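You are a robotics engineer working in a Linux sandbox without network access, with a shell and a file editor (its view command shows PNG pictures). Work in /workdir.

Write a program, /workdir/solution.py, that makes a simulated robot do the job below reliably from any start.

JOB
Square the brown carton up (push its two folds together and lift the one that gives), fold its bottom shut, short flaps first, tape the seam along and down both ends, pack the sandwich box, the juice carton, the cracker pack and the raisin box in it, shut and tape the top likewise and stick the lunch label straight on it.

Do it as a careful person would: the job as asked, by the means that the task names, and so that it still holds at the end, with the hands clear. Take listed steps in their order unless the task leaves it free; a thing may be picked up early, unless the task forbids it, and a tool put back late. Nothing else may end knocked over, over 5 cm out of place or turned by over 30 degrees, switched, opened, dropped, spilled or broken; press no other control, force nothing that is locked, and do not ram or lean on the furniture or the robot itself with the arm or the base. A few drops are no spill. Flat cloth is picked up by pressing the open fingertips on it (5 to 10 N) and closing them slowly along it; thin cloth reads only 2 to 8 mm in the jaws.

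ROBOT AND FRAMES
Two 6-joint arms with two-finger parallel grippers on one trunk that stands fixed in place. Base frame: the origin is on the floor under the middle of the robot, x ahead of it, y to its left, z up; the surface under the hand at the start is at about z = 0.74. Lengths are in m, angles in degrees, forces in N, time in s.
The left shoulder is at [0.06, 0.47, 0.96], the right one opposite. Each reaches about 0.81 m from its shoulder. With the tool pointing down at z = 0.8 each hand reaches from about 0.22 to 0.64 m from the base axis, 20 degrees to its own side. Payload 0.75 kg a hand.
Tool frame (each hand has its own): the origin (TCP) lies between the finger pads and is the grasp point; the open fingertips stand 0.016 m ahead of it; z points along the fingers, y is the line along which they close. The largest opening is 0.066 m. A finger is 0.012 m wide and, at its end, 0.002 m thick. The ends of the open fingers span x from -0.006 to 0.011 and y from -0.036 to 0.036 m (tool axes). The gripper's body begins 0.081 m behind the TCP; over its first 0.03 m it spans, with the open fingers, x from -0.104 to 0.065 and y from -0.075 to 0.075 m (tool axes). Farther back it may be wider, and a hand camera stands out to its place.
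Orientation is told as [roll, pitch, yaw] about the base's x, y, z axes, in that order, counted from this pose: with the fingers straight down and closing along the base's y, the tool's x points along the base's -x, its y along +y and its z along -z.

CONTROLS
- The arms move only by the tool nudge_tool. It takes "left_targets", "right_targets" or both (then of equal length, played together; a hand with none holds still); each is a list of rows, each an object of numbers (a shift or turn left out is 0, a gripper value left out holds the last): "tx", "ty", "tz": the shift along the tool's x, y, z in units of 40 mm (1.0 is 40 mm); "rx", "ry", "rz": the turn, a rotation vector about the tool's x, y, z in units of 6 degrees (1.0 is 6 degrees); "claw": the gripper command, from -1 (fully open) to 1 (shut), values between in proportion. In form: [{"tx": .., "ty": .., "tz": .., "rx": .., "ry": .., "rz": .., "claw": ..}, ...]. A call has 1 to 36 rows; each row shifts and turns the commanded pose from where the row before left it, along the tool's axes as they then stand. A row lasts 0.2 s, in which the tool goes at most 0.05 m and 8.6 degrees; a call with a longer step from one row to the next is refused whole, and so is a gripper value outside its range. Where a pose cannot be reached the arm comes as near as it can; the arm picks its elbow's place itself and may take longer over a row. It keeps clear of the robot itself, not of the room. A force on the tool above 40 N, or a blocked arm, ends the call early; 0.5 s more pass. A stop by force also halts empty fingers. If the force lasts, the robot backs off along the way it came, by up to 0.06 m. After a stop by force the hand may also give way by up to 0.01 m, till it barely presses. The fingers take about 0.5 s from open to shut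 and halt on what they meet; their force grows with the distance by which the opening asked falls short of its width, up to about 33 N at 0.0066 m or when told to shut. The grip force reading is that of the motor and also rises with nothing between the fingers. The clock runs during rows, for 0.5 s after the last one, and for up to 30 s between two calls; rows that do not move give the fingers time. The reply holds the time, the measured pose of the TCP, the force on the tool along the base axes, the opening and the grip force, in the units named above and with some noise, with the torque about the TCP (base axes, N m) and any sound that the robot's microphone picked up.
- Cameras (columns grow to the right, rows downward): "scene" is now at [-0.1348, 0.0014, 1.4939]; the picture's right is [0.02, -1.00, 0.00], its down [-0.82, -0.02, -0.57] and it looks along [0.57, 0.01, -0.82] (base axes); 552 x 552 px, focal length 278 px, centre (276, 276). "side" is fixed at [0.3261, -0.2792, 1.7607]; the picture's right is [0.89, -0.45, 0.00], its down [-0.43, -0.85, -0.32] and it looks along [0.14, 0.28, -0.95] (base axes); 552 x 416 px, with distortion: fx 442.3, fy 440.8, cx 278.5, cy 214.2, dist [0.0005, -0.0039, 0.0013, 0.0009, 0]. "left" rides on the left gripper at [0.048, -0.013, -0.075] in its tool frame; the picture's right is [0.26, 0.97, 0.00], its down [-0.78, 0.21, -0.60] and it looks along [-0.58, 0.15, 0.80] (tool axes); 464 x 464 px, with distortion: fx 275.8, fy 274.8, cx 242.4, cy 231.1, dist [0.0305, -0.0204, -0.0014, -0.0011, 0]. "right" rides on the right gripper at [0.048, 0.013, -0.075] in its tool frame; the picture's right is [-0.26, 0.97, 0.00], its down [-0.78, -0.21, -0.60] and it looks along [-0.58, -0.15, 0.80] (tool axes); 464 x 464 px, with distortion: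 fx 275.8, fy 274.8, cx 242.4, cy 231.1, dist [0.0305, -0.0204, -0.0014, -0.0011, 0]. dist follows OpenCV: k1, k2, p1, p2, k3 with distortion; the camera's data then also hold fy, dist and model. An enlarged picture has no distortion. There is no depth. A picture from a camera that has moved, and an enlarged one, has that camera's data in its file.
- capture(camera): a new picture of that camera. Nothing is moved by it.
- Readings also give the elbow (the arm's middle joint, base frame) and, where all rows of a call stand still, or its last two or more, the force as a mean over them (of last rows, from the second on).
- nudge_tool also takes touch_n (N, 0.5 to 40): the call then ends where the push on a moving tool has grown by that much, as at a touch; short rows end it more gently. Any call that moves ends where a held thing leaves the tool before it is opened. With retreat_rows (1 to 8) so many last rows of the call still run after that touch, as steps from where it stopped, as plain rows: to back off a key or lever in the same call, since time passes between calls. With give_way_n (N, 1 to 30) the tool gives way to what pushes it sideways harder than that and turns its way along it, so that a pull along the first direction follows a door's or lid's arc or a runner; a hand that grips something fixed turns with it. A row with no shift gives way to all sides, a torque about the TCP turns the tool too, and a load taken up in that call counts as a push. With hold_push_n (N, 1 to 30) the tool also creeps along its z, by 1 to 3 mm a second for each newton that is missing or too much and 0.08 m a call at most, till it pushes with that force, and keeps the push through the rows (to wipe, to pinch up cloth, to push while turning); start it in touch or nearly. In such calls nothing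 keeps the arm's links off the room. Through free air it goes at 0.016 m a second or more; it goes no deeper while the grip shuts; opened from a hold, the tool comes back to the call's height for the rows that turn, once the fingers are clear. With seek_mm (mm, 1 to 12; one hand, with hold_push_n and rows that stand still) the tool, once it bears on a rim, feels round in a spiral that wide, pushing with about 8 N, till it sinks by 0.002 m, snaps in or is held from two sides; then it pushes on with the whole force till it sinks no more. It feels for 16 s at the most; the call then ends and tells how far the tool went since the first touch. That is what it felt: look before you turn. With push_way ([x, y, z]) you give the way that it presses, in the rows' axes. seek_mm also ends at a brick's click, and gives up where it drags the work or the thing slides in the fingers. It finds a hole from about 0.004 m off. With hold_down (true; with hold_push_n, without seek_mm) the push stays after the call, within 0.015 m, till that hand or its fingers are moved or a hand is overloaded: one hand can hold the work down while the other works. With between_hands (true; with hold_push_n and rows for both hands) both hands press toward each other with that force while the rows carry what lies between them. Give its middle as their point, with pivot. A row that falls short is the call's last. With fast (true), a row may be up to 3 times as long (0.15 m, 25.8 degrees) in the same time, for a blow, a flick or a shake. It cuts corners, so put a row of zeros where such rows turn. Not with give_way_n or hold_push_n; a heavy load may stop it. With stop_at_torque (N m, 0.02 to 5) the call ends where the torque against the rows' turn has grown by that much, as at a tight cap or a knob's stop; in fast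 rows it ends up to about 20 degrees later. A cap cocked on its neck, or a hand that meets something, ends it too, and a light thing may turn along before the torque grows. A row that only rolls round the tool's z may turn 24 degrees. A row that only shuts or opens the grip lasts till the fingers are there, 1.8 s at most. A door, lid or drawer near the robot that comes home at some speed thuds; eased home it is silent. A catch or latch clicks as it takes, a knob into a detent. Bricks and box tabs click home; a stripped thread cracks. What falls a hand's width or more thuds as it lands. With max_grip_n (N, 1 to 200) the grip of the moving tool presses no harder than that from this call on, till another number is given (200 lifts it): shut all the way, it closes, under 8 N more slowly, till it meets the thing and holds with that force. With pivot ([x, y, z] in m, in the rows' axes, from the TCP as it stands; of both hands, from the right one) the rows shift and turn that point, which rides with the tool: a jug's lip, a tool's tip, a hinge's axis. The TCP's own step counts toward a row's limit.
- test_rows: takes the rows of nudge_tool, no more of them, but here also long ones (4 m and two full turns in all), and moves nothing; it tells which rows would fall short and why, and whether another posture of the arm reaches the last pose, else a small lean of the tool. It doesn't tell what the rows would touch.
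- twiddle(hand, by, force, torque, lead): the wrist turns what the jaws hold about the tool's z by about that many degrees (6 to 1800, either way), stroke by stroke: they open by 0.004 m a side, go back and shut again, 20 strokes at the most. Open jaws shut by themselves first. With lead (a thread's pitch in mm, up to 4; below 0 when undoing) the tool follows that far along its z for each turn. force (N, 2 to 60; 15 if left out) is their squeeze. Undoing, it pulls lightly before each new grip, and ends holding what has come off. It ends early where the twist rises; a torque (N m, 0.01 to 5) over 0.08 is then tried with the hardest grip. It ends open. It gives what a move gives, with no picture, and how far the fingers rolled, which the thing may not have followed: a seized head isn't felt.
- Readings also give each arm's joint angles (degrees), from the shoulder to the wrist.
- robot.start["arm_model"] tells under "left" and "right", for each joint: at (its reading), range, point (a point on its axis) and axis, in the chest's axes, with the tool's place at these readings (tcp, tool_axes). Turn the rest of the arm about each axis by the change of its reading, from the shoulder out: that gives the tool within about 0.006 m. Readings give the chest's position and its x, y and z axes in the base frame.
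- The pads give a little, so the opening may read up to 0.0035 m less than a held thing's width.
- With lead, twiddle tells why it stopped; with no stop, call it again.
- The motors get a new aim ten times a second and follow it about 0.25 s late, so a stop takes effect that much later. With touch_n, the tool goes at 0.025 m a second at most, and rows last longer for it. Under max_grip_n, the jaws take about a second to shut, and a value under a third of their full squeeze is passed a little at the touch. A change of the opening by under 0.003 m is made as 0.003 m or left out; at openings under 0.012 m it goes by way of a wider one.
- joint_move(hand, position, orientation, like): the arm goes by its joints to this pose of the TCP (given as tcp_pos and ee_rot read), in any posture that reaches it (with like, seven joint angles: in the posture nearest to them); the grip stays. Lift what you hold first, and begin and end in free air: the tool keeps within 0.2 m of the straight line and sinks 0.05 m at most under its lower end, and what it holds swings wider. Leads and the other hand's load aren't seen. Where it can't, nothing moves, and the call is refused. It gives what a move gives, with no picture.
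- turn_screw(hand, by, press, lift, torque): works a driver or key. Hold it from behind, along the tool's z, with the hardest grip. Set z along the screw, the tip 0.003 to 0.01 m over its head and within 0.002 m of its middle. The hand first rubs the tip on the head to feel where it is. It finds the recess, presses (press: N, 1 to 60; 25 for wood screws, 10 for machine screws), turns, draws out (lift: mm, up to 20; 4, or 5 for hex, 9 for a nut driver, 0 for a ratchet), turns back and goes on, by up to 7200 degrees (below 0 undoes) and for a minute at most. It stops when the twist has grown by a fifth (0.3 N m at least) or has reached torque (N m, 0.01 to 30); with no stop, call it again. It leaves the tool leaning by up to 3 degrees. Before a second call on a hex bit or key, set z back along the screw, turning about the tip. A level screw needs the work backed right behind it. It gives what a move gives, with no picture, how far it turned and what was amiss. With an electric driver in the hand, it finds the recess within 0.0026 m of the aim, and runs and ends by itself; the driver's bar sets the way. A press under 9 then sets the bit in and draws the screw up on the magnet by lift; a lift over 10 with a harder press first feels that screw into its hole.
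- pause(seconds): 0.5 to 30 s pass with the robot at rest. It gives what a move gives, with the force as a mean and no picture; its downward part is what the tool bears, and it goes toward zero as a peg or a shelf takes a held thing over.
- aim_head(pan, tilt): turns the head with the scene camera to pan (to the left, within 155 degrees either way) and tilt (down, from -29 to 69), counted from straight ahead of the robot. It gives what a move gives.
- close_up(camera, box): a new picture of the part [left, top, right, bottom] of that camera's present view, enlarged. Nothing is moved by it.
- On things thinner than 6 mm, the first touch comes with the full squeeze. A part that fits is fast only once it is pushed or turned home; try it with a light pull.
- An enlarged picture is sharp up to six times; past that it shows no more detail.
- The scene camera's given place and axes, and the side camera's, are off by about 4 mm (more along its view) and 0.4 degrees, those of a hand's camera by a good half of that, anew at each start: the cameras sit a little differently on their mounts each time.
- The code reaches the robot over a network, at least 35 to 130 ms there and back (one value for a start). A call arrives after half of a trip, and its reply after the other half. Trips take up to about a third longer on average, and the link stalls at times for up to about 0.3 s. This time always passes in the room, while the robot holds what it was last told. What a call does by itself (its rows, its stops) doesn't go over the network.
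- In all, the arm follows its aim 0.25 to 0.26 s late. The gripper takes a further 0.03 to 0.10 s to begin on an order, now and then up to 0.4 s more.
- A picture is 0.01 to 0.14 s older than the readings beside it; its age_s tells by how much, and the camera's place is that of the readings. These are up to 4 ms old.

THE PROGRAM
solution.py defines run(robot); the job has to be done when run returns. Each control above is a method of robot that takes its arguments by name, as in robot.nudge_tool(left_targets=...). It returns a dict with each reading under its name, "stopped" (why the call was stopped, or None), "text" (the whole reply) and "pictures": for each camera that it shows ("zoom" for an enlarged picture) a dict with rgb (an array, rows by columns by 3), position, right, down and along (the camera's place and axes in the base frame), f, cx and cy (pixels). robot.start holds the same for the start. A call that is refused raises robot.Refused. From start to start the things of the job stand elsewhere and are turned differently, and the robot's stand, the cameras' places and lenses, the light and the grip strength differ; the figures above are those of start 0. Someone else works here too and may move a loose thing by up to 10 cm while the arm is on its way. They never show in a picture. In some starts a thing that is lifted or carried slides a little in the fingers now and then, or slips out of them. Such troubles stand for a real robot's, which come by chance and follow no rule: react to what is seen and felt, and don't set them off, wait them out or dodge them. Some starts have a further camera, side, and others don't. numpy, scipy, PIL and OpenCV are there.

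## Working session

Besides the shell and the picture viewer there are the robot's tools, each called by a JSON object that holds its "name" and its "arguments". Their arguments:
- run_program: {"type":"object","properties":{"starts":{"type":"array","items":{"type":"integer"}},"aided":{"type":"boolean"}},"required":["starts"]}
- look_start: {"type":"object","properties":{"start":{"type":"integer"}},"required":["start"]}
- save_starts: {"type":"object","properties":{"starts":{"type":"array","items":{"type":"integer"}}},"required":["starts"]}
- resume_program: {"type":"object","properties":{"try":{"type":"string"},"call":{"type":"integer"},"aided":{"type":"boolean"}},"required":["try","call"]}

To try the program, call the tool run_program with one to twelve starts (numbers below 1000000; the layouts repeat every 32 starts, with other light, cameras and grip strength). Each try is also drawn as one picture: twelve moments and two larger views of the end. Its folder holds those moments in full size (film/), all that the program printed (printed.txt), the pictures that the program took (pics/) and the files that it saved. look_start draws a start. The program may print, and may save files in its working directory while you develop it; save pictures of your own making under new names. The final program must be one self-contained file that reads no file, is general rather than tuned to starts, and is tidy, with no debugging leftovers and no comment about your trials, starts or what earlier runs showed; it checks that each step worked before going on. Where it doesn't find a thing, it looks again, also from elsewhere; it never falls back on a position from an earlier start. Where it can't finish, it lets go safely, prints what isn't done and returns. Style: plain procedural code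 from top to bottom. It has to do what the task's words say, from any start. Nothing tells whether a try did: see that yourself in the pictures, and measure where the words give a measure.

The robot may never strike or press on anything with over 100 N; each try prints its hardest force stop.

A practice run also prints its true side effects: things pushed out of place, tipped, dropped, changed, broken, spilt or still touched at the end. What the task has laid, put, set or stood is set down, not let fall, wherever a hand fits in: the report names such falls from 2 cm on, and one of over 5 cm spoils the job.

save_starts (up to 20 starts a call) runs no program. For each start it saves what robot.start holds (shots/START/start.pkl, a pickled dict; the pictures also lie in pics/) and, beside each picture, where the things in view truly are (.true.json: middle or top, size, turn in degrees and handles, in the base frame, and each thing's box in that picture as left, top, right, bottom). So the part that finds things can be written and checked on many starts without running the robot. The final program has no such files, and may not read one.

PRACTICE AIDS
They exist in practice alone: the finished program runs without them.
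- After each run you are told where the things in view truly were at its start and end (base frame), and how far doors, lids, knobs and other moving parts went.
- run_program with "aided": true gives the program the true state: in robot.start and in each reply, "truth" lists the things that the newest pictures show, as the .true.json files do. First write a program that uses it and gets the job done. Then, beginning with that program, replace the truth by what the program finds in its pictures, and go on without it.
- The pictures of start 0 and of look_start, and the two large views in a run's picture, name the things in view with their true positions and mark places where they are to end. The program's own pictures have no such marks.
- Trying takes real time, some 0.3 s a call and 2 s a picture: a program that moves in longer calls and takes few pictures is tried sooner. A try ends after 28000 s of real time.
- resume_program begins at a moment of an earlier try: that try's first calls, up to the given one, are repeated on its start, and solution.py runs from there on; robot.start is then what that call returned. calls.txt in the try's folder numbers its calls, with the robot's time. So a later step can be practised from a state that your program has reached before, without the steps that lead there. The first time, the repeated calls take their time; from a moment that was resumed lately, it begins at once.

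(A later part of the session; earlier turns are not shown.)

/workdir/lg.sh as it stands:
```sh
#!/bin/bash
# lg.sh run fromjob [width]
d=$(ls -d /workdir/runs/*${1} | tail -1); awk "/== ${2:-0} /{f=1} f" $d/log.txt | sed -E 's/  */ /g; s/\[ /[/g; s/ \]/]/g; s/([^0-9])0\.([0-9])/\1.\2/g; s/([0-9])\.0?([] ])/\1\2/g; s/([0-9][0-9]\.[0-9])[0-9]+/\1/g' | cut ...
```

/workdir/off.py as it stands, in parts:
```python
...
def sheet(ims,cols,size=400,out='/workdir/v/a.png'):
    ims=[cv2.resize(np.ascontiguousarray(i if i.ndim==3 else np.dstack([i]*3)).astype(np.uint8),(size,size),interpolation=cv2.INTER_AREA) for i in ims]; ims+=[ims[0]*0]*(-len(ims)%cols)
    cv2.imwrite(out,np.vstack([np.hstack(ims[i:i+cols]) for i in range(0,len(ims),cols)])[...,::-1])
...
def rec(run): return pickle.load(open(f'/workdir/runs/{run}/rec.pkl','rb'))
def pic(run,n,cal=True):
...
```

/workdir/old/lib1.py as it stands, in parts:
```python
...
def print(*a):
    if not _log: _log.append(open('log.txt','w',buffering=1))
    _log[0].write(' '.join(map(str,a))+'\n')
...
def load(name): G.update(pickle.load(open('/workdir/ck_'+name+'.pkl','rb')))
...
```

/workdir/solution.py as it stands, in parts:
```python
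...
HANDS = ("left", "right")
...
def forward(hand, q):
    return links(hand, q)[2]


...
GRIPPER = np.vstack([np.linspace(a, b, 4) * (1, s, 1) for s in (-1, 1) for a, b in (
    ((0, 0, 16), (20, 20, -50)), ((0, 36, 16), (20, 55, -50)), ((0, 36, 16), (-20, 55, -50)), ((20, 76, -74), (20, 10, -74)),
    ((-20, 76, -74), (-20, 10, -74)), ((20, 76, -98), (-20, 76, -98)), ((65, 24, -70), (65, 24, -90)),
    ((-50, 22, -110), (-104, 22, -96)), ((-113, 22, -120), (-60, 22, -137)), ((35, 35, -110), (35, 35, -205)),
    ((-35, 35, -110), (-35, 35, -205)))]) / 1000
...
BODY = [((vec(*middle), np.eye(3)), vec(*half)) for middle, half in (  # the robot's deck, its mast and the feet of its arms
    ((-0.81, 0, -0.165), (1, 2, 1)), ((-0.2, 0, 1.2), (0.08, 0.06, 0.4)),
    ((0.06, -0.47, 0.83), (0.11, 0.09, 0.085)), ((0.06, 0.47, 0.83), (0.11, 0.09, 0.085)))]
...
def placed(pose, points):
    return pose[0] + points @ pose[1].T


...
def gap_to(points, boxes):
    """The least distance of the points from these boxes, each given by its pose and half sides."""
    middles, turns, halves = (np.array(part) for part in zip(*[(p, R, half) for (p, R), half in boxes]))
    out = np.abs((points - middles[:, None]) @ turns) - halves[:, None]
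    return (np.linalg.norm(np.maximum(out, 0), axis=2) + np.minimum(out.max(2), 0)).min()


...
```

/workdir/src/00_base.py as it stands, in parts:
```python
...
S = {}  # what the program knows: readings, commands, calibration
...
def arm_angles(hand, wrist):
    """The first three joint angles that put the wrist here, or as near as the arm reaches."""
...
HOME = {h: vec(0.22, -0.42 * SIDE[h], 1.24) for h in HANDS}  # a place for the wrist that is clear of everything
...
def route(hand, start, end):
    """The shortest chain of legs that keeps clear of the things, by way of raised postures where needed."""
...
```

{"name": "run_program", "arguments": {"starts": [1,2,3,5,6,11], "aided": true}}

```text
start 1: the program ran to its end; ended at 972 s after 498 calls; force stops 0; side effects: none; picture: runs/066_start1/film.png
truly, at the start (base frame, m): brown carton middle [0.397, 0.088, 0.742], turned -73.0 degrees; sandwich box middle [0.479, 0.525, 0.764], turned -38.0 degrees; brown carton inside top [0.354, 0.075, 0.818], turned -73.0 degrees; juice carton middle [0.431, 0.463, 0.763], turned -38.0 degrees; cracker pack middle [0.385, 0.406, 0.758], turned -38.0 degrees; raisin box middle [0.342, 0.351, 0.755], turned -38.0 degrees; lunch label middle [0.447, -0.247, 0.815], turned -95.0 degrees; brown carton front bottom flap middle [0.312, 0.061, 0.742], turned to 0.0 degrees (shut 90.0, open 0.0); brown carton left bottom flap middle [0.307, 0.091, 0.748], turned to 0.0 degrees (shut 90.0, open 0.0); brown carton back bottom flap middle [0.357, -0.082, 0.751], turned to 0.0 degrees (shut 90.0, open 0.0); lunch tray middle [0.412, 0.44, 0.745], turned -38.0 degrees; brown carton left wall middle [0.388, 0.117, 0.748], turned to 2.0 degrees (shut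 90.0, open 0.0); brown carton back wall middle [0.442, -0.055, 0.751], turned to 178.0 degrees (shut 90.0, open 0.0); brown carton left top flap middle [0.469, 0.142, 0.748], turned to 0.0 degrees (shut 90.0, open 0.0); brown carton front top flap middle [0.481, 0.115, 0.742], turned to 0.0 degrees (shut 90.0, open 0.0); brown carton back top flap middle [0.526, -0.028, 0.751], turned to 0.0 degrees (shut 90.0, open 0.0)
truly, at the end (base frame, m): brown carton middle [0.393, 0.023, 0.792], turned -28.0 degrees; sandwich box middle [0.305, -0.011, 0.767], turned 60.0 degrees; juice carton middle [0.418, -0.068, 0.766], turned 61.0 degrees; cracker pack middle [0.365, -0.038, 0.757], turned -118.0 degrees; raisin box middle [0.374, -0.015, 0.782], turned 61.0 degrees; lunch label middle [0.343, -0.074, 0.845], turned -119.0 degrees; red tape gun middle [0.297, -0.316, 0.769], turned -94.0 degrees; lunch tray middle [0.412, 0.44, 0.745], turned -38.0 degrees; brown carton back wall middle [0.324, -0.114, 0.792], turned to 91.8 degrees (shut 90.0, open 0.0); label feeder middle [0.473, -0.249, 0.777], turned -96.0 degrees; brown carton back top flap middle [0.342, -0.081, 0.843], turned to 90.0 degrees (shut 90.0, open 0.0)
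truly, parts that move: brown carton front bottom flap turns from 90 (shut) to 0 (open) degrees: 0 at the start, -2.7 to 90.3 on the way, 90 at the end; brown carton left bottom flap turns from 90 (shut) to 0 (open) degrees: 0 at the start, 0 to 131.1 on the way, 89.7 at the end; brown carton back bottom flap turns from 90 (shut) to 0 (open) degrees: 0 at the start, 0 to 90.4 on the way, 90 at the end; brown carton left wall turns from 90 (shut) to 0 (open) degrees: 2 at the start, 2 to 135 on the way, 88.2 at the end; brown carton back wall turns from 90 (shut) to 0 (open) degrees: 178 at the start, 45 to 178 on the way, 91.8 at the end; brown carton left top flap turns from 90 (shut) to 0 (open) degrees: 0 at the start, 0 to 124.5 on the way, 89.9 at the end; brown carton front top flap turns from 90 (shut) to 0 (open) degrees: 0 at the start, 0 to 90.3 on the way, 90.2 at the end; brown carton back top flap turns from 90 (shut) to 0 (open) degrees: 0 at the start, -2.6 to 90.3 on the way, 90 at the end
The carton is packed, taped and labelled.

start 2: the program ran to its end; ended at 279 s after 158 calls; force stops 6, the hardest at 51 N; side effects: none; picture: runs/066_start2/film.png
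truly, at the start (base frame, m): brown carton middle [0.314, 0.016, 0.742], turned -100.0 degrees; sandwich box middle [0.466, 0.275, 0.764], turned -91.0 degrees; brown carton inside top [0.271, 0.024, 0.818], turned -100.0 degrees; juice carton middle [0.388, 0.276, 0.763], turned -91.0 degrees; cracker pack middle [0.315, 0.277, 0.758], turned -91.0 degrees; raisin box middle [0.245, 0.278, 0.755], turned -91.0 degrees; lunch label middle [0.412, -0.322, 0.815], turned -87.0 degrees; brown carton back wall middle [0.288, -0.132, 0.751], turned to 178.0 degrees (shut 90.0, open 0.0); brown carton back bottom flap middle [0.2, -0.116, 0.751], turned to 0.0 degrees (shut 90.0, open 0.0); brown carton left wall middle [0.32, 0.046, 0.748], turned to 2.0 degrees (shut 90.0, open 0.0); brown carton front bottom flap middle [0.227, 0.032, 0.742], turned to 0.0 degrees (shut 90.0, open 0.0); brown carton left bottom flap middle [0.236, 0.061, 0.748], turned to 0.0 degrees (shut 90.0, open 0.0); brown carton back top flap middle [0.375, -0.147, 0.751], turned to 0.0 degrees (shut 90.0, open 0.0); brown carton front top flap middle [0.402, 0.0, 0.742], turned to 0.0 degrees (shut 90.0, open 0.0); lunch tray middle [0.358, 0.277, 0.745], turned -91.0 degrees; brown carton left top flap middle [0.403, 0.031, 0.748], turned to 0.0 degrees (shut 90.0, open 0.0)
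truly, at the end (base frame, m): brown carton middle [0.315, 0.017, 0.742], turned -100.0 degrees; sandwich box middle [0.466, 0.275, 0.764], turned -91.0 degrees; brown carton inside top [0.271, 0.024, 0.818], turned -100.0 degrees; juice carton middle [0.388, 0.276, 0.763], turned -91.0 degrees; cracker pack middle [0.315, 0.277, 0.758], turned -91.0 degrees; raisin box middle [0.245, 0.278, 0.755], turned -91.0 degrees; lunch label middle [0.412, -0.322, 0.815], turned -87.0 degrees; red tape gun middle [0.267, -0.415, 0.769], turned -79.0 degrees; lunch tray middle [0.358, 0.277, 0.745], turned -91.0 degrees; label feeder middle [0.438, -0.321, 0.777], turned -87.0 degrees; brown carton right bottom flap middle [0.201, -0.146, 0.744], turned to 0.1 degrees (shut 90.0, open 0.0); brown carton back bottom flap middle [0.202, -0.116, 0.751], turned to 0.0 degrees (shut 90.0, open 0.0); brown carton back wall middle [0.289, -0.131, 0.751], turned to 178.0 degrees (shut 90.0, open 0.0); brown carton right top flap middle [0.368, -0.175, 0.744], turned to 0.1 degrees (shut 90.0, open 0.0)
truly, parts that move: brown carton back wall turns from 90 (shut) to 0 (open) degrees: 178 at the start, 178 to 178 on the way, 178 at the end; brown carton back bottom flap turns from 90 (shut) to 0 (open) degrees: 0 at the start, 0 to 0 on the way, 0 at the end; brown carton left wall turns from 90 (shut) to 0 (open) degrees: 2 at the start, 2 to 2 on the way, 2 at the end; brown carton front bottom flap turns from 90 (shut) to 0 (open) degrees: 0 at the start, 0 to 0.1 on the way, 0.1 at the end; brown carton left bottom flap turns from 90 (shut) to 0 (open) degrees: 0 at the start, 0 to 0 on the way, 0 at the end; brown carton back top flap turns from 90 (shut) to 0 (open) degrees: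 0 at the start, 0 to 0 on the way, 0 at the end; brown carton front top flap turns from 90 (shut) to 0 (open) degrees: 0 at the start, 0 to 0.1 on the way, 0.1 at the end; brown carton left top flap turns from 90 (shut) to 0 (open) degrees: 0 at the start, 0 to 0 on the way, 0 at the end
Stopped, since a hand was stopped: stopped in row 3 (right hand): the force on the tool passed its limit at 47 N (the reading. Not done: square the carton up; stand it bottom up; fold the short bottom flaps; turn it for taping; fold the long bottom flaps; tape the bottom; lay it on its end; stand it upright; pack the sandwich box; pack the juice carton; pack the cracker pack; pack the raisin box; fold the short top flaps; turn it for taping; fold the long top flaps; tape the top; stick the label on

start 3: the program ran to its end; ended at 1202 s after 608 calls; force stops 0; side effects: none; picture: runs/066_start3/film.png
truly, at the start (base frame, m): brown carton middle [0.389, 0.138, 0.742], turned -83.0 degrees; sandwich box middle [0.406, 0.537, 0.764], turned -27.0 degrees; brown carton inside top [0.345, 0.132, 0.818], turned -83.0 degrees; juice carton middle [0.371, 0.467, 0.763], turned -27.0 degrees; cracker pack middle [0.338, 0.402, 0.758], turned -27.0 degrees; raisin box middle [0.307, 0.339, 0.755], turned -27.0 degrees; lunch label middle [0.444, -0.21, 0.815], turned -109.0 degrees; brown carton back bottom flap middle [0.319, -0.022, 0.751], turned to 0.0 degrees (shut 90.0, open 0.0); brown carton front bottom flap middle [0.301, 0.127, 0.742], turned to 0.0 degrees (shut 90.0, open 0.0); brown carton left bottom flap middle [0.301, 0.158, 0.748], turned to 0.0 degrees (shut 90.0, open 0.0); brown carton back wall middle [0.407, -0.011, 0.751], turned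 to 178.0 degrees (shut 90.0, open 0.0); brown carton left wall middle [0.386, 0.168, 0.748], turned to 2.0 degrees (shut 90.0, open 0.0); lunch tray middle [0.357, 0.44, 0.745], turned -27.0 degrees; brown carton back top flap middle [0.495, -0.001, 0.751], turned to 0.0 degrees (shut 90.0, open 0.0); brown carton front top flap middle [0.477, 0.148, 0.742], turned to 0.0 degrees (shut 90.0, open 0.0); brown carton left top flap middle [0.47, 0.178, 0.748], turned to 0.0 degrees (shut 90.0, open 0.0)
truly, at the end (base frame, m): brown carton middle [0.382, 0.037, 0.792], turned -31.0 degrees; sandwich box middle [0.291, 0.008, 0.767], turned 58.0 degrees; brown carton inside top [0.343, -0.028, 0.748], turned -31.0 degrees; juice carton middle [0.396, -0.056, 0.766], turned -121.0 degrees; cracker pack middle [0.35, -0.019, 0.757], turned -122.0 degrees; raisin box middle [0.363, 0.005, 0.782], turned 59.0 degrees; lunch label middle [0.323, -0.058, 0.845], turned -121.0 degrees; red tape gun middle [0.276, -0.283, 0.769], turned -91.0 degrees; lunch tray middle [0.357, 0.44, 0.745], turned -27.0 degrees; cane basket middle [0.495, -0.478, 0.76], turned -90.0 degrees; brown carton back wall middle [0.309, -0.098, 0.792], turned to 92.6 degrees (shut 90.0, open 0.0); brown carton back top flap middle [0.328, -0.065, 0.843], turned to 90.2 degrees (shut 90.0, open 0.0); red napkin middle [0.523, -0.495, 0.765], its own corners [[0.47, -0.403, 0.746], [0.47, -0.548, 0.747], [0.55, -0.587, 0.789], [0.584, -0.407, 0.746]], 35% lying open; label feeder middle [0.469, -0.218, 0.777], turned -109.0 degrees
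truly, parts that move: brown carton back bottom flap turns from 90 (shut) to 0 (open) degrees: 0 at the start, 0 to 90.4 on the way, 90 at the end; brown carton front bottom flap turns from 90 (shut) to 0 (open) degrees: 0 at the start, -2.5 to 90.3 on the way, 90 at the end; brown carton left bottom flap turns from 90 (shut) to 0 (open) degrees: 0 at the start, 0 to 132.9 on the way, 89.7 at the end; brown carton back wall turns from 90 (shut) to 0 (open) degrees: 178 at the start, 45 to 178 on the way, 92.6 at the end; brown carton left wall turns from 90 (shut) to 0 (open) degrees: 2 at the start, 2 to 135 on the way, 87.4 at the end; brown carton back top flap turns from 90 (shut) to 0 (open) degrees: 0 at the start, -1.8 to 90.4 on the way, 90.2 at the end; brown carton front top flap turns from 90 (shut) to 0 (open) degrees: 0 at the start, -0.9 to 90.4 on the way, 90.2 at the end; brown carton left top flap turns from 90 (shut) to 0 (open) degrees: 0 at the start, 0 to 122.4 on the way, 89.9 at the end
The carton is packed, taped and labelled; but the tape may not be whole on the side that was up with the carton upright.

start 5: the program ran to its end; ended at 281 s after 151 calls; force stops 6, the hardest at 53 N; side effects: none; picture: runs/066_start5/film.png
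truly, at the start (base frame, m): brown carton middle [0.331, -0.054, 0.742], turned -115.0 degrees; sandwich box middle [0.475, 0.236, 0.764], turned -90.0 degrees; brown carton inside top [0.291, -0.035, 0.819], turned -115.0 degrees; juice carton middle [0.397, 0.237, 0.763], turned -90.0 degrees; cracker pack middle [0.324, 0.237, 0.758], turned -90.0 degrees; raisin box middle [0.254, 0.238, 0.755], turned -90.0 degrees; lunch label middle [0.438, -0.364, 0.815], turned -97.0 degrees; brown carton front top flap middle [0.411, -0.092, 0.742], turned to 0.0 degrees (shut 90.0, open 0.0); brown carton back top flap middle [0.347, -0.228, 0.751], turned to 0.0 degrees (shut 90.0, open 0.0); brown carton left top flap middle [0.421, -0.063, 0.749], turned to 0.0 degrees (shut 90.0, open 0.0); brown carton back wall middle [0.267, -0.19, 0.751], turned to 178.0 degrees (shut 90.0, open 0.0); brown carton left wall middle [0.344, -0.027, 0.749], turned to 2.0 degrees (shut 90.0, open 0.0); lunch tray middle [0.367, 0.237, 0.745], turned -90.0 degrees; brown carton front bottom flap middle [0.251, -0.016, 0.742], turned to 0.0 degrees (shut 90.0, open 0.0); brown carton back bottom flap middle [0.187, -0.152, 0.751], turned to 0.0 degrees (shut 90.0, open 0.0); label feeder middle [0.463, -0.367, 0.777], turned -97.0 degrees
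truly, at the end (base frame, m): brown carton middle [0.332, -0.053, 0.742], turned -115.0 degrees; sandwich box middle [0.475, 0.236, 0.764], turned -90.0 degrees; brown carton inside top [0.292, -0.035, 0.819], turned -115.0 degrees; juice carton middle [0.397, 0.237, 0.763], turned -90.0 degrees; cracker pack middle [0.324, 0.237, 0.758], turned -90.0 degrees; raisin box middle [0.254, 0.238, 0.755], turned -90.0 degrees; lunch label middle [0.438, -0.364, 0.815], turned -97.0 degrees; red tape gun middle [0.263, -0.446, 0.769], turned -92.0 degrees; brown carton right wall middle [0.255, -0.216, 0.744], turned to 2.0 degrees (shut 90.0, open 0.0); brown carton right top flap middle [0.332, -0.252, 0.744], turned to 0.2 degrees (shut 90.0, open 0.0); label feeder middle [0.463, -0.367, 0.777], turned -97.0 degrees; brown carton back wall middle [0.268, -0.189, 0.751], turned to 178.0 degrees (shut 90.0, open 0.0); brown carton back top flap middle [0.349, -0.227, 0.751], turned to 0.0 degrees (shut 90.0, open 0.0); lunch tray middle [0.367, 0.237, 0.745], turned -90.0 degrees; brown carton back bottom flap middle [0.188, -0.151, 0.751], turned to 0.0 degrees (shut 90.0, open 0.0)
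truly, parts that move: brown carton front top flap turns from 90 (shut) to 0 (open) degrees: 0 at the start, 0 to 0.2 on the way, 0.2 at the end; brown carton back top flap turns from 90 (shut) to 0 (open) degrees: 0 at the start, 0 to 0 on the way, 0 at the end; brown carton left top flap turns from 90 (shut) to 0 (open) degrees: 0 at the start, 0 to 0 on the way, 0 at the end; brown carton back wall turns from 90 (shut) to 0 (open) degrees: 178 at the start, 178 to 178 on the way, 178 at the end; brown carton left wall turns from 90 (shut) to 0 (open) degrees: 2 at the start, 2 to 2 on the way, 2 at the end; brown carton front bottom flap turns from 90 (shut) to 0 (open) degrees: 0 at the start, 0 to 0 on the way, -0 at the end; brown carton back bottom flap turns from 90 (shut) to 0 (open) degrees: 0 at the start, 0 to 0 on the way, 0 at the end; brown carton left bottom flap turns from 90 (shut) to 0 (open) degrees: 0 at the start, 0 to 0 on the way, 0 at the end
Stopped, since a hand was stopped: stopped in row 3 (right hand): the force on the tool passed its limit at 50 N (the reading. Not done: square the carton up; stand it bottom up; fold the short bottom flaps; turn it for taping; fold the long bottom flaps; tape the bottom; lay it on its end; stand it upright; pack the sandwich box; pack the juice carton; pack the cracker pack; pack the raisin box; fold the short top flaps; turn it for taping; fold the long top flaps; tape the top; stick the label on

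start 6: the program ran to its end; ended at 1150 s after 593 calls; force stops 1, the hardest at 45 N; side effects: none; picture: runs/066_start6/film.png
truly, at the start (base frame, m): brown carton middle [0.469, -0.058, 0.742], turned -111.0 degrees; sandwich box middle [0.574, 0.123, 0.764], turned -175.0 degrees; brown carton inside top [0.428, -0.042, 0.818], turned -111.0 degrees; juice carton middle [0.568, 0.201, 0.763], turned -175.0 degrees; cracker pack middle [0.561, 0.274, 0.758], turned -175.0 degrees; raisin box middle [0.556, 0.343, 0.755], turned -175.0 degrees; lunch label middle [0.558, -0.363, 0.815], turned -98.0 degrees; brown carton back bottom flap middle [0.333, -0.166, 0.751], turned to 0.0 degrees (shut 90.0, open 0.0); brown carton left bottom flap middle [0.4, 0.001, 0.748], turned to 0.0 degrees (shut 90.0, open 0.0); brown carton front bottom flap middle [0.386, -0.026, 0.742], turned to 0.0 degrees (shut 90.0, open 0.0); brown carton back wall middle [0.416, -0.198, 0.751], turned to 178.0 degrees (shut 90.0, open 0.0); brown carton left wall middle [0.48, -0.029, 0.748], turned to 2.0 degrees (shut 90.0, open 0.0); lunch tray middle [0.565, 0.231, 0.745], turned -175.0 degrees; brown carton back top flap middle [0.499, -0.229, 0.751], turned to 0.0 degrees (shut 90.0, open 0.0); brown carton front top flap middle [0.552, -0.089, 0.742], turned to 0.0 degrees (shut 90.0, open 0.0); brown carton left top flap middle [0.559, -0.059, 0.748], turned to 0.0 degrees (shut 90.0, open 0.0)
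truly, at the end (base frame, m): brown carton middle [0.396, 0.019, 0.792], turned -29.0 degrees; sandwich box middle [0.306, -0.01, 0.767], turned 60.0 degrees; brown carton inside top [0.359, -0.048, 0.748], turned -29.0 degrees; juice carton middle [0.422, -0.07, 0.766], turned 59.0 degrees; cracker pack middle [0.367, -0.034, 0.757], turned -122.0 degrees; raisin box middle [0.374, -0.023, 0.782], turned -119.0 degrees; lunch label middle [0.342, -0.076, 0.845], turned -119.0 degrees; red tape gun middle [0.403, -0.467, 0.769], turned -80.0 degrees; brown carton back wall middle [0.327, -0.118, 0.792], turned to 92.6 degrees (shut 90.0, open 0.0); brown carton back top flap middle [0.346, -0.085, 0.843], turned to 90.1 degrees (shut 90.0, open 0.0)
truly, parts that move: brown carton back bottom flap turns from 90 (shut) to 0 (open) degrees: 0 at the start, 0 to 90.4 on the way, 90 at the end; brown carton left bottom flap turns from 90 (shut) to 0 (open) degrees: 0 at the start, -0.2 to 136.3 on the way, 89.7 at the end; brown carton front bottom flap turns from 90 (shut) to 0 (open) degrees: 0 at the start, -1.3 to 90.3 on the way, 90 at the end; brown carton back wall turns from 90 (shut) to 0 (open) degrees: 178 at the start, 45 to 178 on the way, 92.6 at the end; brown carton left wall turns from 90 (shut) to 0 (open) degrees: 2 at the start, 2 to 135 on the way, 87.4 at the end; brown carton back top flap turns from 90 (shut) to 0 (open) degrees: 0 at the start, -2.6 to 90.3 on the way, 90.1 at the end; brown carton front top flap turns from 90 (shut) to 0 (open) degrees: 0 at the start, -0.4 to 90.4 on the way, 90.2 at the end; brown carton left top flap turns from 90 (shut) to 0 (open) degrees: 0 at the start, 0 to 122.6 on the way, 89.9 at the end
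The carton is packed, taped and labelled.

start 11: the program ran to its end; ended at 270 s after 153 calls; force stops 6, the hardest at 48 N; side effects: none; picture: runs/066_start11/film.png
truly, at the start (base frame, m): brown carton middle [0.324, 0.022, 0.742], turned -114.0 degrees; sandwich box middle [0.465, 0.264, 0.764], turned -91.0 degrees; brown carton inside top [0.283, 0.04, 0.818], turned -114.0 degrees; juice carton middle [0.387, 0.266, 0.763], turned -91.0 degrees; cracker pack middle [0.314, 0.267, 0.758], turned -91.0 degrees; raisin box middle [0.244, 0.268, 0.755], turned -91.0 degrees; lunch label middle [0.43, -0.331, 0.815], turned -66.0 degrees; brown carton left wall middle [0.336, 0.049, 0.748], turned to 2.0 degrees (shut 90.0, open 0.0); brown carton left top flap middle [0.414, 0.014, 0.748], turned to 0.0 degrees (shut 90.0, open 0.0); brown carton front top flap middle [0.405, -0.015, 0.742], turned to 0.0 degrees (shut 90.0, open 0.0); brown carton back wall middle [0.262, -0.114, 0.751], turned to 178.0 degrees (shut 90.0, open 0.0); lunch tray middle [0.357, 0.266, 0.745], turned -91.0 degrees; brown carton back top flap middle [0.343, -0.151, 0.751], turned to 0.0 degrees (shut 90.0, open 0.0); brown carton left bottom flap middle [0.259, 0.085, 0.748], turned to 0.0 degrees (shut 90.0, open 0.0); brown carton front bottom flap middle [0.243, 0.059, 0.742], turned to 0.0 degrees (shut 90.0, open 0.0); brown carton back bottom flap middle [0.181, -0.078, 0.751], turned to 0.0 degrees (shut 90.0, open 0.0)
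truly, at the end (base frame, m): brown carton middle [0.323, 0.025, 0.742], turned -112.0 degrees; sandwich box middle [0.465, 0.264, 0.764], turned -91.0 degrees; brown carton inside top [0.281, 0.041, 0.818], turned -112.0 degrees; juice carton middle [0.387, 0.266, 0.763], turned -91.0 degrees; cracker pack middle [0.314, 0.267, 0.758], turned -91.0 degrees; raisin box middle [0.244, 0.268, 0.755], turned -91.0 degrees; lunch label middle [0.43, -0.331, 0.815], turned -66.0 degrees; red tape gun middle [0.253, -0.418, 0.769], turned -91.0 degrees; lunch tray middle [0.357, 0.266, 0.745], turned -91.0 degrees; label feeder middle [0.454, -0.32, 0.777], turned -66.0 degrees; brown carton right wall middle [0.257, -0.143, 0.744], turned to 2.0 degrees (shut 90.0, open 0.0); brown carton back wall middle [0.268, -0.114, 0.751], turned to 178.0 degrees (shut 90.0, open 0.0); brown carton back top flap middle [0.35, -0.147, 0.751], turned to 0.3 degrees (shut 90.0, open 0.0); cane basket middle [0.495, -0.578, 0.76], turned -90.0 degrees
truly, parts that move: brown carton left wall turns from 90 (shut) to 0 (open) degrees: 2 at the start, 2 to 2 on the way, 2 at the end; brown carton left top flap turns from 90 (shut) to 0 (open) degrees: 0 at the start, 0 to 0 on the way, 0 at the end; brown carton front top flap turns from 90 (shut) to 0 (open) degrees: 0 at the start, 0 to 0.2 on the way, 0.2 at the end; brown carton back wall turns from 90 (shut) to 0 (open) degrees: 178 at the start, 178 to 178 on the way, 178 at the end; brown carton back top flap turns from 90 (shut) to 0 (open) degrees: 0 at the start, 0 to 0.3 on the way, 0.3 at the end; brown carton left bottom flap turns from 90 (shut) to 0 (open) degrees: 0 at the start, 0 to 0 on the way, 0 at the end; brown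 carton front bottom flap turns from 90 (shut) to 0 (open) degrees: 0 at the start, 0 to 0.1 on the way, 0.1 at the end; brown carton back bottom flap turns from 90 (shut) to 0 (open) degrees: 0 at the start, 0 to 0 on the way, 0 at the end
Stopped, since a hand was stopped: stopped in row 3 (right hand): the force on the tool passed its limit at 48 N (the reading. Not done: square the carton up; stand it bottom up; fold the short bottom flaps; turn it for taping; fold the long bottom flaps; tape the bottom; lay it on its end; stand it upright; pack the sandwich box; pack the juice carton; pack the cracker pack; pack the raisin box; fold the short top flaps; turn it for taping; fold the long top flaps; tape the top; stick the label on
```

```bash
cd /workdir; ./lg.sh 066_start2 1 | head -24; ./lg.sh 066_start11 1 | head -12; echo; ./lg.sh 066_start3 16 | head -50; grep -n "STOP\|TROUB" runs/066_start6/log.txt runs/066_start1/log.txt runs/066_start3/log.txt | cut -c1-220
```

```text
[61] == 1 square_up t=118 cpu=5
[63] seen on its side [.305 -.056] [-100 89 0 0 0 0] .000 | m[.301 -.058 .746] y-100 t0 rw=2
[64] place [.03] 677.5
[64] place [.325 -.055 -91.5 .085] 4.790
[64] place [0 .022] 2.100
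[68] confirm [1 0 0] 79
[69] STOP stopped in row 3 (right hand): the force on the tool passed its limit at 50 N (the readings are from after the stop); the commande
[69] TROUBLE a hand was stopped: stopped in row 3 (right hand): the force on the tool passed its limit at 50 N (the reading
[78] seen on its side [.306 -.056] [-100 90 0 0 0 0] .000 | m[.301 -.058 .746] y-100 t0 rw=2
[79] place [.03] 696.3
[79] place [.325 -.055 -91.5 .085] 4.790
[79] place [0 .022] 2.040
[83] confirm [-2 0 0] 206
[84] STOP stopped in row 3 (right hand): the force on the tool passed its limit at 51 N (the readings are from after the stop); the commande
[84] TROUBLE a hand was stopped: stopped in row 3 (right hand): the force on the tool passed its limit at 51 N (the reading
[93] seen on its side [.305 -.056] [-100 89 0 0 0 0] .000 | m[.301 -.058 .746] y-100 t0 rw=2
[94] place [.03] 724.0
[94] place [.325 -.055 -91.5 .085] 4.790
[94] place [0 .022] 2.010
[98] confirm [-1 0 0] 52
[99] STOP stopped in row 3 (right hand): the force on the tool passed its limit at 50 N (the readings are from after the stop); the commande
[99] TROUBLE a hand was stopped: stopped in row 3 (right hand): the force on the tool passed its limit at 50 N (the reading
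[108] seen on its side [.304 -.056] [-100 90 0 0 0 0] .000 | m[.302 -.058 .746] y-100 t0 rw=2
[109] place [.035] 761.4
[56] == 1 square_up t=111 cpu=5
[57] seen on its side [.295 -.047] [-115 88 0 0 0 0] .000 | m[.293 -.046 .746] y-114 t0 rw=2
[58] place [.08] 73807.3
[58] place [.315 -.07 -91.5 .045] 10.2
[58] place [.004 .007] 3.540
[62] confirm [-1 0 0] 53
[63] STOP stopped in row 3 (right hand): the force on the tool passed its limit at 48 N (the readings are from after the stop); the commande
[63] TROUBLE a hand was stopped: stopped in row 3 (right hand): the force on the tool passed its limit at 48 N (the reading
[72] seen on its side [.295 -.047] [-114 90 0 0 0 0] .000 | m[.293 -.046 .746] y-114 t0 rw=2
[73] place [.08] 72803.0
[73] place [.315 -.07 -91.5 .045] 10.2
[73] place [.004 .007] 3.570

[386] == 16 tape_seam upright t=814 cpu=56
[387] seen upright [.346 -.032] [-33 -2 83 89 52 52] .000 | m[.347 -.032 .792] y-33 t90 btf=52
[387] here 214.2
[387] place [.345 -.03 -31] 25.3
[392] gun [-1.125 .75 0] .983
[395] gun width .023
[399] held [46 0 .004] .603 .022
[401] confirm [0 0 0] 0
[411] bear -1.300 [1.4 .5 7.7]
[419] bear -.000 [4.1 1.3 5.5]
[427] down roller [-116 -81 2] lean 58 skew -30 al 17 side 2 F [-18 13 -6] m [.344 -.031]
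[432] down roller [-120 -82 -9] lean 59 skew -35 al 12 side 1 F [-7 3 4] m [.345 -.032]
[444] seen upright [.349 -.035] [-30 -3 84 90 53 54] .000 | m[.349 -.034 .792] y-31 t90 btf=52
[444] here 147.6
[444] place [.345 -.03 -31] 25.3
[449] gun [-.562 .75 0] .980
[452] gun width .023
[456] held [47.2 .002 0] .601 .022
[458] confirm [0 0 0] 0
[468] bear -.700 [-1.5 -3 7.1]
[476] bear .100 [4.5 4.2 5.9]
[484] down roller [-124 -52 -19] lean 50 skew -19 al 28 side 7 F [-16 13 -6] m [.347 -.033]
[489] down roller [-126 -55 -48] lean 49 skew -20 al 28 side 8 F [-7 1 0] m [.347 -.033]
[501] seen upright [.349 -.035] [-30 -2 84 89 55 54] .000 | m[.348 -.034 .792] y-30 t90 btf=53
[501] here 147.6
[501] place [.345 -.03 -31] 25.3
[506] gun [-.562 .75 0] .982
[509] gun width .022
[513] held [48 -.001 .001] .599 .022
[515] confirm [-1 0 0] 90
[522] heard: rip
[524] heard: rip
[525] bear -2.200 [-.6 -2.1 6]
[527] heard: rip
[533] bear .000 [3.3 1.2 3.6]
[535] heard: rip, snap
[541] down roller [-120 -11 -16] lean 53 skew -4 al 42 side 4 F [-19 9 -4] m [.346 -.033]
[546] down roller [-119 -14 -50] lean 52 skew -5 al 42 side 6 F [-9 -0 1] m [.346 -.033]
[558] seen upright [.348 -.035] [-30 -3 90 90 91 90] .030 | m[.348 -.034 .792] y-30 t90 btf=90
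[558] here 104.3
[558] place [.345 -.03 -31] 25.3
[559] tape [1 0 1 0 1 1 0 1 1 2 25 27 27 28 29 28 28 28 27 25]
[559] tape [1 3 3]
[561] tape [1 2 2]
[561] == 17 stick_label t=1122 cpu=67
[563] seen upright [.348 -.035] [-30 -2 90 90 90 91] .030 | m[.348 -.034 .792] y-30 t90 btf=90
[563] here 104.3
[563] place [.345 -.03 -31] 25.3
[570] label [0 2 0] .875 .648
[576] confirm [0 1 0] 50
runs/066_start6/log.txt:9:[63] STOP stopped in row 3 (right hand): the force on the tool passed its limit at 45 N (the readings are from after the stop); the commande
runs/066_start6/log.txt:10:[63] TROUBLE a hand was stopped: stopped in row 3 (right hand): the force on the tool passed its limit at 45 N (the reading
runs/066_start6/log.txt:121:[355] TROUBLE the cracker pack has been moved
runs/066_start6/log.txt:197:[549] TROUBLE a hand was stopped: the controller broke the call off; the robot may have moved
runs/066_start6/log.txt:198:[559] TROUBLE a hand was stopped: the controller broke the call off; the robot may have moved
```

```bash
cd /workdir && ls -l --time-style=full-iso runs/066_start{1,2,3,6}/{ck0.pkl,ck1.pkl,ck7.pkl,rec.pkl,film.png} solution.py 2>/dev/null | awk '{print $7,$9}' | cut -c1-8,19-; cat > t6.py <<'E'
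from off import *
run=sys.argv[1]; a,b=map(int,sys.argv[2:4]); hs=sys.argv[4:] or HANDS
R,_,(head,offset,mount)=rec(run)
for n,sent,aim,r in R:
    if a<=n<=b:
        for h in hs:
            q=np.delete(r[h+'_joint angles'],2)+offset[h]; p,M=forward(h,q); pa=forward(h,aim[h])[0]
            print(n,h[0],'tip',(p+0.016*M[:,2]).round(3),'d',((p-pa)*1000).round(),'F',np.round(r[h+'_ft_force']),'q',q.round().astype(int),'body',round(gap_to(placed((p,M),GRIPPER),BODY)*1000))
E
python3 t6.py 066_start2 67 69; python3 t6.py 066_start6 61 63; python3 t6.py 066_start11 61 63; sed -n 545,552p runs/066_start6/calls.txt | cut -c1-200; ./lg.sh 066_start6 16 | tail -22
```

```text
05:07:27 runs/066_start1/ck0.pkl
05:08:19 runs/066_start1/ck1.pkl
05:11:42 runs/066_start1/ck7.pkl
00:00:00 runs/066_start1/film.png
05:17:09 runs/066_start1/rec.pkl
05:07:42 runs/066_start2/ck0.pkl
05:08:41 runs/066_start2/ck1.pkl
00:00:00 runs/066_start2/film.png
05:10:10 runs/066_start2/rec.pkl
05:07:28 runs/066_start3/ck0.pkl
05:08:23 runs/066_start3/ck1.pkl
05:11:59 runs/066_start3/ck7.pkl
00:00:00 runs/066_start3/film.png
05:20:09 runs/066_start3/rec.pkl
05:07:28 runs/066_start6/ck0.pkl
05:08:20 runs/066_start6/ck1.pkl
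05:11:58 runs/066_start6/ck7.pkl
00:00:00 runs/066_start6/film.png
06:21:20 runs/066_start6/rec.pkl
05:06:57 solution.py
67 l tip [0.297 0.078 0.765] d [ 1.  1. -0.] F [ 0. -1.  4.] q [ 59  30 105   0  33  48] body 31
67 r tip [ 0.315 -0.15   0.766] d [-2. -0.  1.] F [1. 2. 2.] q [ 51  24 117   0  27  61] body 47
69 l tip [0.296 0.08  0.755] d [0. 3. 2.] F [-1.  0.  2.] q [ 59  31 106   0  31  48] body 29
69 r tip [ 0.314 -0.152  0.761] d [-2. -2.  8.] F [-2. -2.  7.] q [ 51  24 118   1  26  60] body 46
61 l tip [0.466 0.002 0.768] d [ 3. -1.  3.] F [ 2. -2.  3.] q [49 58 49  0 61 28] body 194
61 r tip [ 0.382 -0.204  0.766] d [-2. -2.  1.] F [2. 1. 3.] q [ 39  25 116   0  27  60] body 109
63 l tip [0.463 0.005 0.754] d [0. 2. 1.] F [-6.  6.  2.] q [49 59 50  0 60 28] body 191
63 r tip [ 0.38  -0.207  0.758] d [-4. -4.  5.] F [-2. -2.  6.] q [ 40  26 116   0  27  61] body 106
61 l tip [0.321 0.083 0.766] d [-1.  0.  1.] F [ 1. -2.  3.] q [ 56  31 103   0  34  31] body 53
61 r tip [ 0.312 -0.155  0.765] d [-1. -0. -0.] F [2. 1. 4.] q [ 51  23 119   0  26  76] body 42
63 l tip [0.32  0.086 0.755] d [-2.  3.  2.] F [-1.  1.  2.] q [ 56  32 103   0  33  31] body 51
63 r tip [ 0.31  -0.156  0.759] d [-2. -2.  6.] F [-2. -3.  6.] q [ 51  24 119   1  25  75] body 41
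545 1064.1 s close_up
546 1065.5 s nudge_tool
547 1067.0 s nudge_tool
548 1068.2 s nudge_tool
549 1074.4 s joint_move
550 1075.8 s nudge_tool
551 1077.5 s nudge_tool
552 1079.5 s joint_move
[515] heard: snap
[525] seen upright [.36 -.047] [-28 -2 89 90 88 85] .020 | m[.359 -.046 .792] y-28 t90 btf=90
[525] here .019
[526] tape [28 25 22 19 16 13 11 9 8 8 8 9 9 11 11 12 12 13 13 12]
[526] tape [39 38 34]
[528] tape [17 15 14]
[528] == 17 stick_label t=1034 cpu=59
[530] seen upright [.36 -.047] [-28 -2 89 90 86 85] .010 | m[.359 -.046 .792] y-28 t90 btf=90
[530] here .019
[536] label [-.5 .5 0] .000 .656
[542] confirm [-1 1 0] -17
[545] laid | m[.359 -.046 .792] y-28 t90 bbf=90 btf=90 fbf=90 ftf=90 lbf=90 ltf=90 lw=87 rtf=90 F [1 -1 0] [-2 6 10]
[545] label [4 -32 65] yaw .0 1 n545
[549] TROUBLE a hand was stopped: the controller broke the call off; the robot may have moved
[559] TROUBLE a hand was stopped: the controller broke the call off; the robot may have moved
[569] seen upright [.36 -.047] [-28 -2 89 89 86 81] .020 | m[.359 -.046 .792] y-28 t90 btf=90
[569] here .019
[570] label at [-.005 -.032 -1.5] label [-0 -33 53] yaw .0 1 n570
[592] seen upright [.362 -.049] [-28 -2 89 89 82 81] .010 | m[.362 -.049 .792] y-29 t90 btf=90
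[592] here .015
[593] label at [-.003 -.035 .5] label [-1 -32 53] yaw .0 0 n593
[593] == end t=1149 cpu=65
```

```bash
cd /workdir && sed -n 540,572p runs/066_start6/calls.txt | tr '\n' ';' | cut -c1-1200; echo; python3 t6.py 066_start6 544 566 right; ls -l --time-style=full-iso runs/066_start6/ | awk '{print $7,$9}' | cut -c1-8,19- | tr '\n' ' '; grep -c . runs/066_start6/printed.txt
```

```text
540 1056.0 s nudge_tool;541 1058.9 s nudge_tool;542 1058.9 s close_up;543 1060.5 s nudge_tool;544 1064.0 s nudge_tool;545 1064.1 s close_up;546 1065.5 s nudge_tool;547 1067.0 s nudge_tool;548 1068.2 s nudge_tool;549 1074.4 s joint_move;550 1075.8 s nudge_tool;551 1077.5 s nudge_tool;552 1079.5 s joint_move;553 1081.3 s nudge_tool;554 1083.1 s nudge_tool;555 1084.3 s nudge_tool;556 1092.0 s joint_move;557 1098.1 s joint_move;558 1099.7 s nudge_tool;559 1101.5 s nudge_tool;560 1103.5 s joint_move;561 1105.8 s nudge_tool;562 1107.5 s nudge_tool;563 1108.7 s nudge_tool;564 1116.6 s nudge_tool;565 1117.4 s nudge_tool;566 1117.4 s close_up;567 1118.0 s close_up;568 1122.0 s nudge_tool;569 1123.2 s nudge_tool;570 1124.1 s nudge_tool;571 1126.1 s nudge_tool;572 1127.1 s nudge_tool;

544 r tip [ 0.306 -0.055  0.86 ] d [ 1. -0.  6.] F [-2.  6. 10.] q [  78   40   80  -48   81 -147] body 26
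546 r tip [ 0.305 -0.055  0.855] d [-1.  0.  1.] F [-0.  1.  3.] q [  78   40   80  -47   80 -147] body 24
547 r tip [ 0.279 -0.042  0.854] d [ 0. -1.  0.] F [ -2. -10.   2.] q [  81   42   77  -45   83 -146] body 22
548 r tip [ 0.252 -0.028  0.903] d [ 0. -2. -1.] F [ 0.  0. -6.] q [  85   40   71  -44   91 -150] body 55
550 r tip [ 0.187 -0.364  0.983] d [ -55. -334.   84.] F [-2. -4. -2.] q [ 59 -19 127 -15  97 -52] body 72
551 r tip [ 0.188 -0.364  0.983] d [ -54. -333.   84.] F [-3. -5. -1.] q [ 59 -19 127 -15  97 -52] body 72
552 r tip [ 0.188 -0.364  0.983] d [ -54. -333.   84.] F [-2. -3. -1.] q [ 59 -19 127 -15  97 -52] body 72
553 r tip [ 0.252 -0.029  0.915] d [-0. -1. 12.] F [ -1. -12.   0.] q [  85   38   72  -44   91 -150] body 66
554 r tip [ 0.253 -0.029  0.915] d [ 0. -0. 12.] F [-0.  3. -0.] q [  85   38   71  -44   91 -150] body 66
555 r tip [ 0.238 -0.022  0.963] d [-1. -1. -3.] F [ 1.  0. -5.] q [  86   37   64  -44   99 -156] body 105
556 r tip [ 0.238 -0.022  0.964] d [-1. -1. -2.] F [ 1.  2. -5.] q [  86   37   64  -44   99 -156] body 106
558 r tip [ 0.238 -0.025  0.976] d [-0. -3. 12.] F [ -2. -13.  -2.] q [  86   35   65  -44   99 -156] body 118
560 r tip [ 0.184 -0.36   1.003] d [ -44. -333.   30.] F [-3. -5. -4.] q [ 60 -22 124 -15 100 -52] body 91
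561 r tip [ 0.184 -0.36   1.003] d [ -44. -333.   31.] F [-1. -6. -3.] q [ 60 -22 124 -15 100 -52] body 91
562 r tip [ 0.184 -0.36   1.003] d [ -44. -333.   30.] F [-2. -3. -2.] q [ 61 -21 124 -15 100 -52] body 91
563 r tip [ 0.239 -0.026  0.987] d [ 1. -1. 11.] F [ -1. -13.  -2.] q [  86   34   65  -44   99 -156] body 129
564 r tip [ 0.239 -0.025  0.987] d [ 1. -1. 11.] F [-1. -5. -1.] q [  86   34   65  -44   99 -156] body 129
565 r tip [ 0.226 -0.019  1.04 ] d [ 1. -1.  0.] F [ -0. -15.  -4.] q [  87   35   52  -45  109 -164] body 163
566 r tip [ 0.226 -0.02   1.041] d [ 1. -1.  2.] F [ -0. -14.  -4.] q [  87   35   52  -45  109 -164] body 163
  00:00:00 calls.txt 05:07:28 ck0.pkl 05:08:20 ck1.pkl 05:13:29 ck10.pkl 05:14:04 ck11.pkl 05:14:51 ck12.pkl 05:15:07 ck13.pkl 05:15:27 ck14.pkl 05:15:39 ck15.pkl 05:16:16 ck16.pkl 05:17:31 ck17.pkl 05:09:27 ck2.pkl 05:09:53 ck3.pkl 05:10:10 ck4.pkl 05:10:21 ck5.pkl 05:10:53 ck6.pkl 05:11:58 ck7.pkl 05:12:23 ck8.pkl 05:12:45 ck9.pkl 06:21:43 film 00:00:00 film.png 06:21:20 log.txt 06:21:20 pics 06:21:20 printed.txt 06:21:20 rec.pkl 05:07:27 solution.py 1
```

```bash
cd /workdir && cat > t7.py <<'E'
from off import *
run='066_start6'
R,_,(head,offset,mount)=rec(run)
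s,t=pickle.load(open(f'runs/{run}/ck17.pkl','rb')); S.update(s)
for n,sent,aim,r in R:
    if n in (548,): 
        S['aim']=dict(aim); print(aim)
home = np.r_[arm_angles('right', HOME['right']), 0, 100, 0]
for q in route('right',S['aim']['right'],home): print(q.round(), forward('right',q)[0].round(3))
E
python3 t7.py; cat runs/066_start6/printed.txt; grep -l "broke the call" runs/*/log.txt
```

```text
{'left': array([ 17.354 , -36.8656, 126.0519,   0.    , 100.    ,   0.    ]), 'right': array([  84.4878,   39.8717,   70.3584,  -43.5822,   91.7018, -150.5105])}
[  84.   35.   77.  -42.   92. -144.] [ 0.24  -0.052  0.922]
[  83.   31.   83.  -40.   92. -137.] [ 0.237 -0.081  0.929]
[  82.   26.   89.  -38.   93. -130.] [ 0.235 -0.109  0.936]
[  81.   22.   94.  -36.   93. -123.] [ 0.232 -0.137  0.943]
[  80.   18.   99.  -34.   94. -116.] [ 0.228 -0.163  0.949]
[  78.   14.  103.  -32.   94. -109.] [ 0.225 -0.189  0.956]
[  77.   10.  107.  -30.   94. -103.] [ 0.221 -0.213  0.962]
[ 75.   6. 111. -28.  95. -96.] [ 0.216 -0.236  0.968]
[ 74.   2. 114. -26.  95. -89.] [ 0.212 -0.259  0.973]
[ 72.  -2. 117. -24.  95. -82.] [ 0.207 -0.279  0.979]
[ 70.  -6. 120. -22.  96. -75.] [ 0.202 -0.299  0.983]
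[ 67. -10. 122. -20.  96. -68.] [ 0.197 -0.317  0.988]
[ 65. -14. 124. -18.  97. -62.] [ 0.192 -0.334  0.992]
[ 61. -18. 126. -16.  97. -55.] [ 0.188 -0.349  0.997]
[ 58. -21. 127. -14.  97. -48.] [ 0.184 -0.362  1.001]
[ 54. -25. 128. -12.  98. -41.] [ 0.181 -0.374  1.006]
[ 49. -28. 129. -10.  98. -34.] [ 0.179 -0.385  1.01 ]
[ 44. -31. 129.  -8.  98. -27.] [ 0.178 -0.394  1.016]
[ 38. -33. 129.  -6.  99. -21.] [ 0.178 -0.403  1.022]
[ 32. -35. 128.  -4.  99. -14.] [ 0.18  -0.412  1.028]
[ 25. -36. 127.  -2. 100.  -7.] [ 0.184 -0.42   1.035]
[ 17. -37. 126.   0. 100.   0.] [ 0.19  -0.43   1.043]
The carton is packed, taped and labelled.
runs/066_start6/log.txt
```

```bash
cd /workdir && grep -n -A6 "def on_flat" old/src_ctx6/45_square.py; ./lg.sh 066_start3 14 | head -22; python3 - <<'E'
import sys; sys.path.insert(0,'/workdir')
from off import *
R,pics,_=rec('066_start3')
ns=[n for n in pics if 399<=n<=445]; print(ns)
sheet([pic('066_start3',n)['rgb'] for n in (399,401,427,432,444,484)],3,420)
E
```

```text
8:def on_flat(hand, flat, height=0.008):
9-    """The open fingertips pressed on the flat carton."""
10-    point = placed(lying(flat, TABLE), vec(-0.13 if hand == "left" else 0.09, -0.03, height))
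11-    return tip_at(point, axes(heading(bearing(hand, point), 12), y=-heading(flat[2])))
12-
13-
14-def drag_way(flat, goal, bulge):
[347] == 14 turn_for_taping upright t=720 cpu=49
[348] seen upright [.358 .055] [-102 -2 74 73 -2 2] .000 | m[.357 .056 .792] y-102 t90 btf=-1 ltf=73 lw=87
[348] here 338365.3
[348] place [.345 -.03 -31] 25.3
[351] confirm [0 0 0] 0
[353] flap .003
[358] seen upright [.349 -.029] [-32 -2 47 73 -1 1] .000 | m[.349 -.029 .792] y-33 t90 
[358] here 82.9
[358] place [.345 -.03 -31] 25.3
[358] == 15 fold_long_flaps upright t=743 cpu=52
[359] seen upright [.349 -.029] [-32 -2 71 73 0 1] .000 | m[.349 -.029 .792] y-33 t90 
[359] here 82.9
[359] place [.345 -.03 -31] 25.3
[363] confirm [0 0 0] 0
[386] seen upright [.346 -.032] [-33 -2 83 88 50 53] .000 | m[.347 -.032 .792] y-33 t90 btf=52
[386] here 214.2
[386] place [.345 -.03 -31] 25.3
[386] == 16 tape_seam upright t=814 cpu=56
[387] seen upright [.346 -.032] [-33 -2 83 89 52 52] .000 | m[.347 -.032 .792] y-33 t90 btf=52
[387] here 214.2
[387] place [.345 -.03 -31] 25.3
[392] gun [-1.125 .75 0] .983
[399, 401, 427, 432, 444, 445]
```

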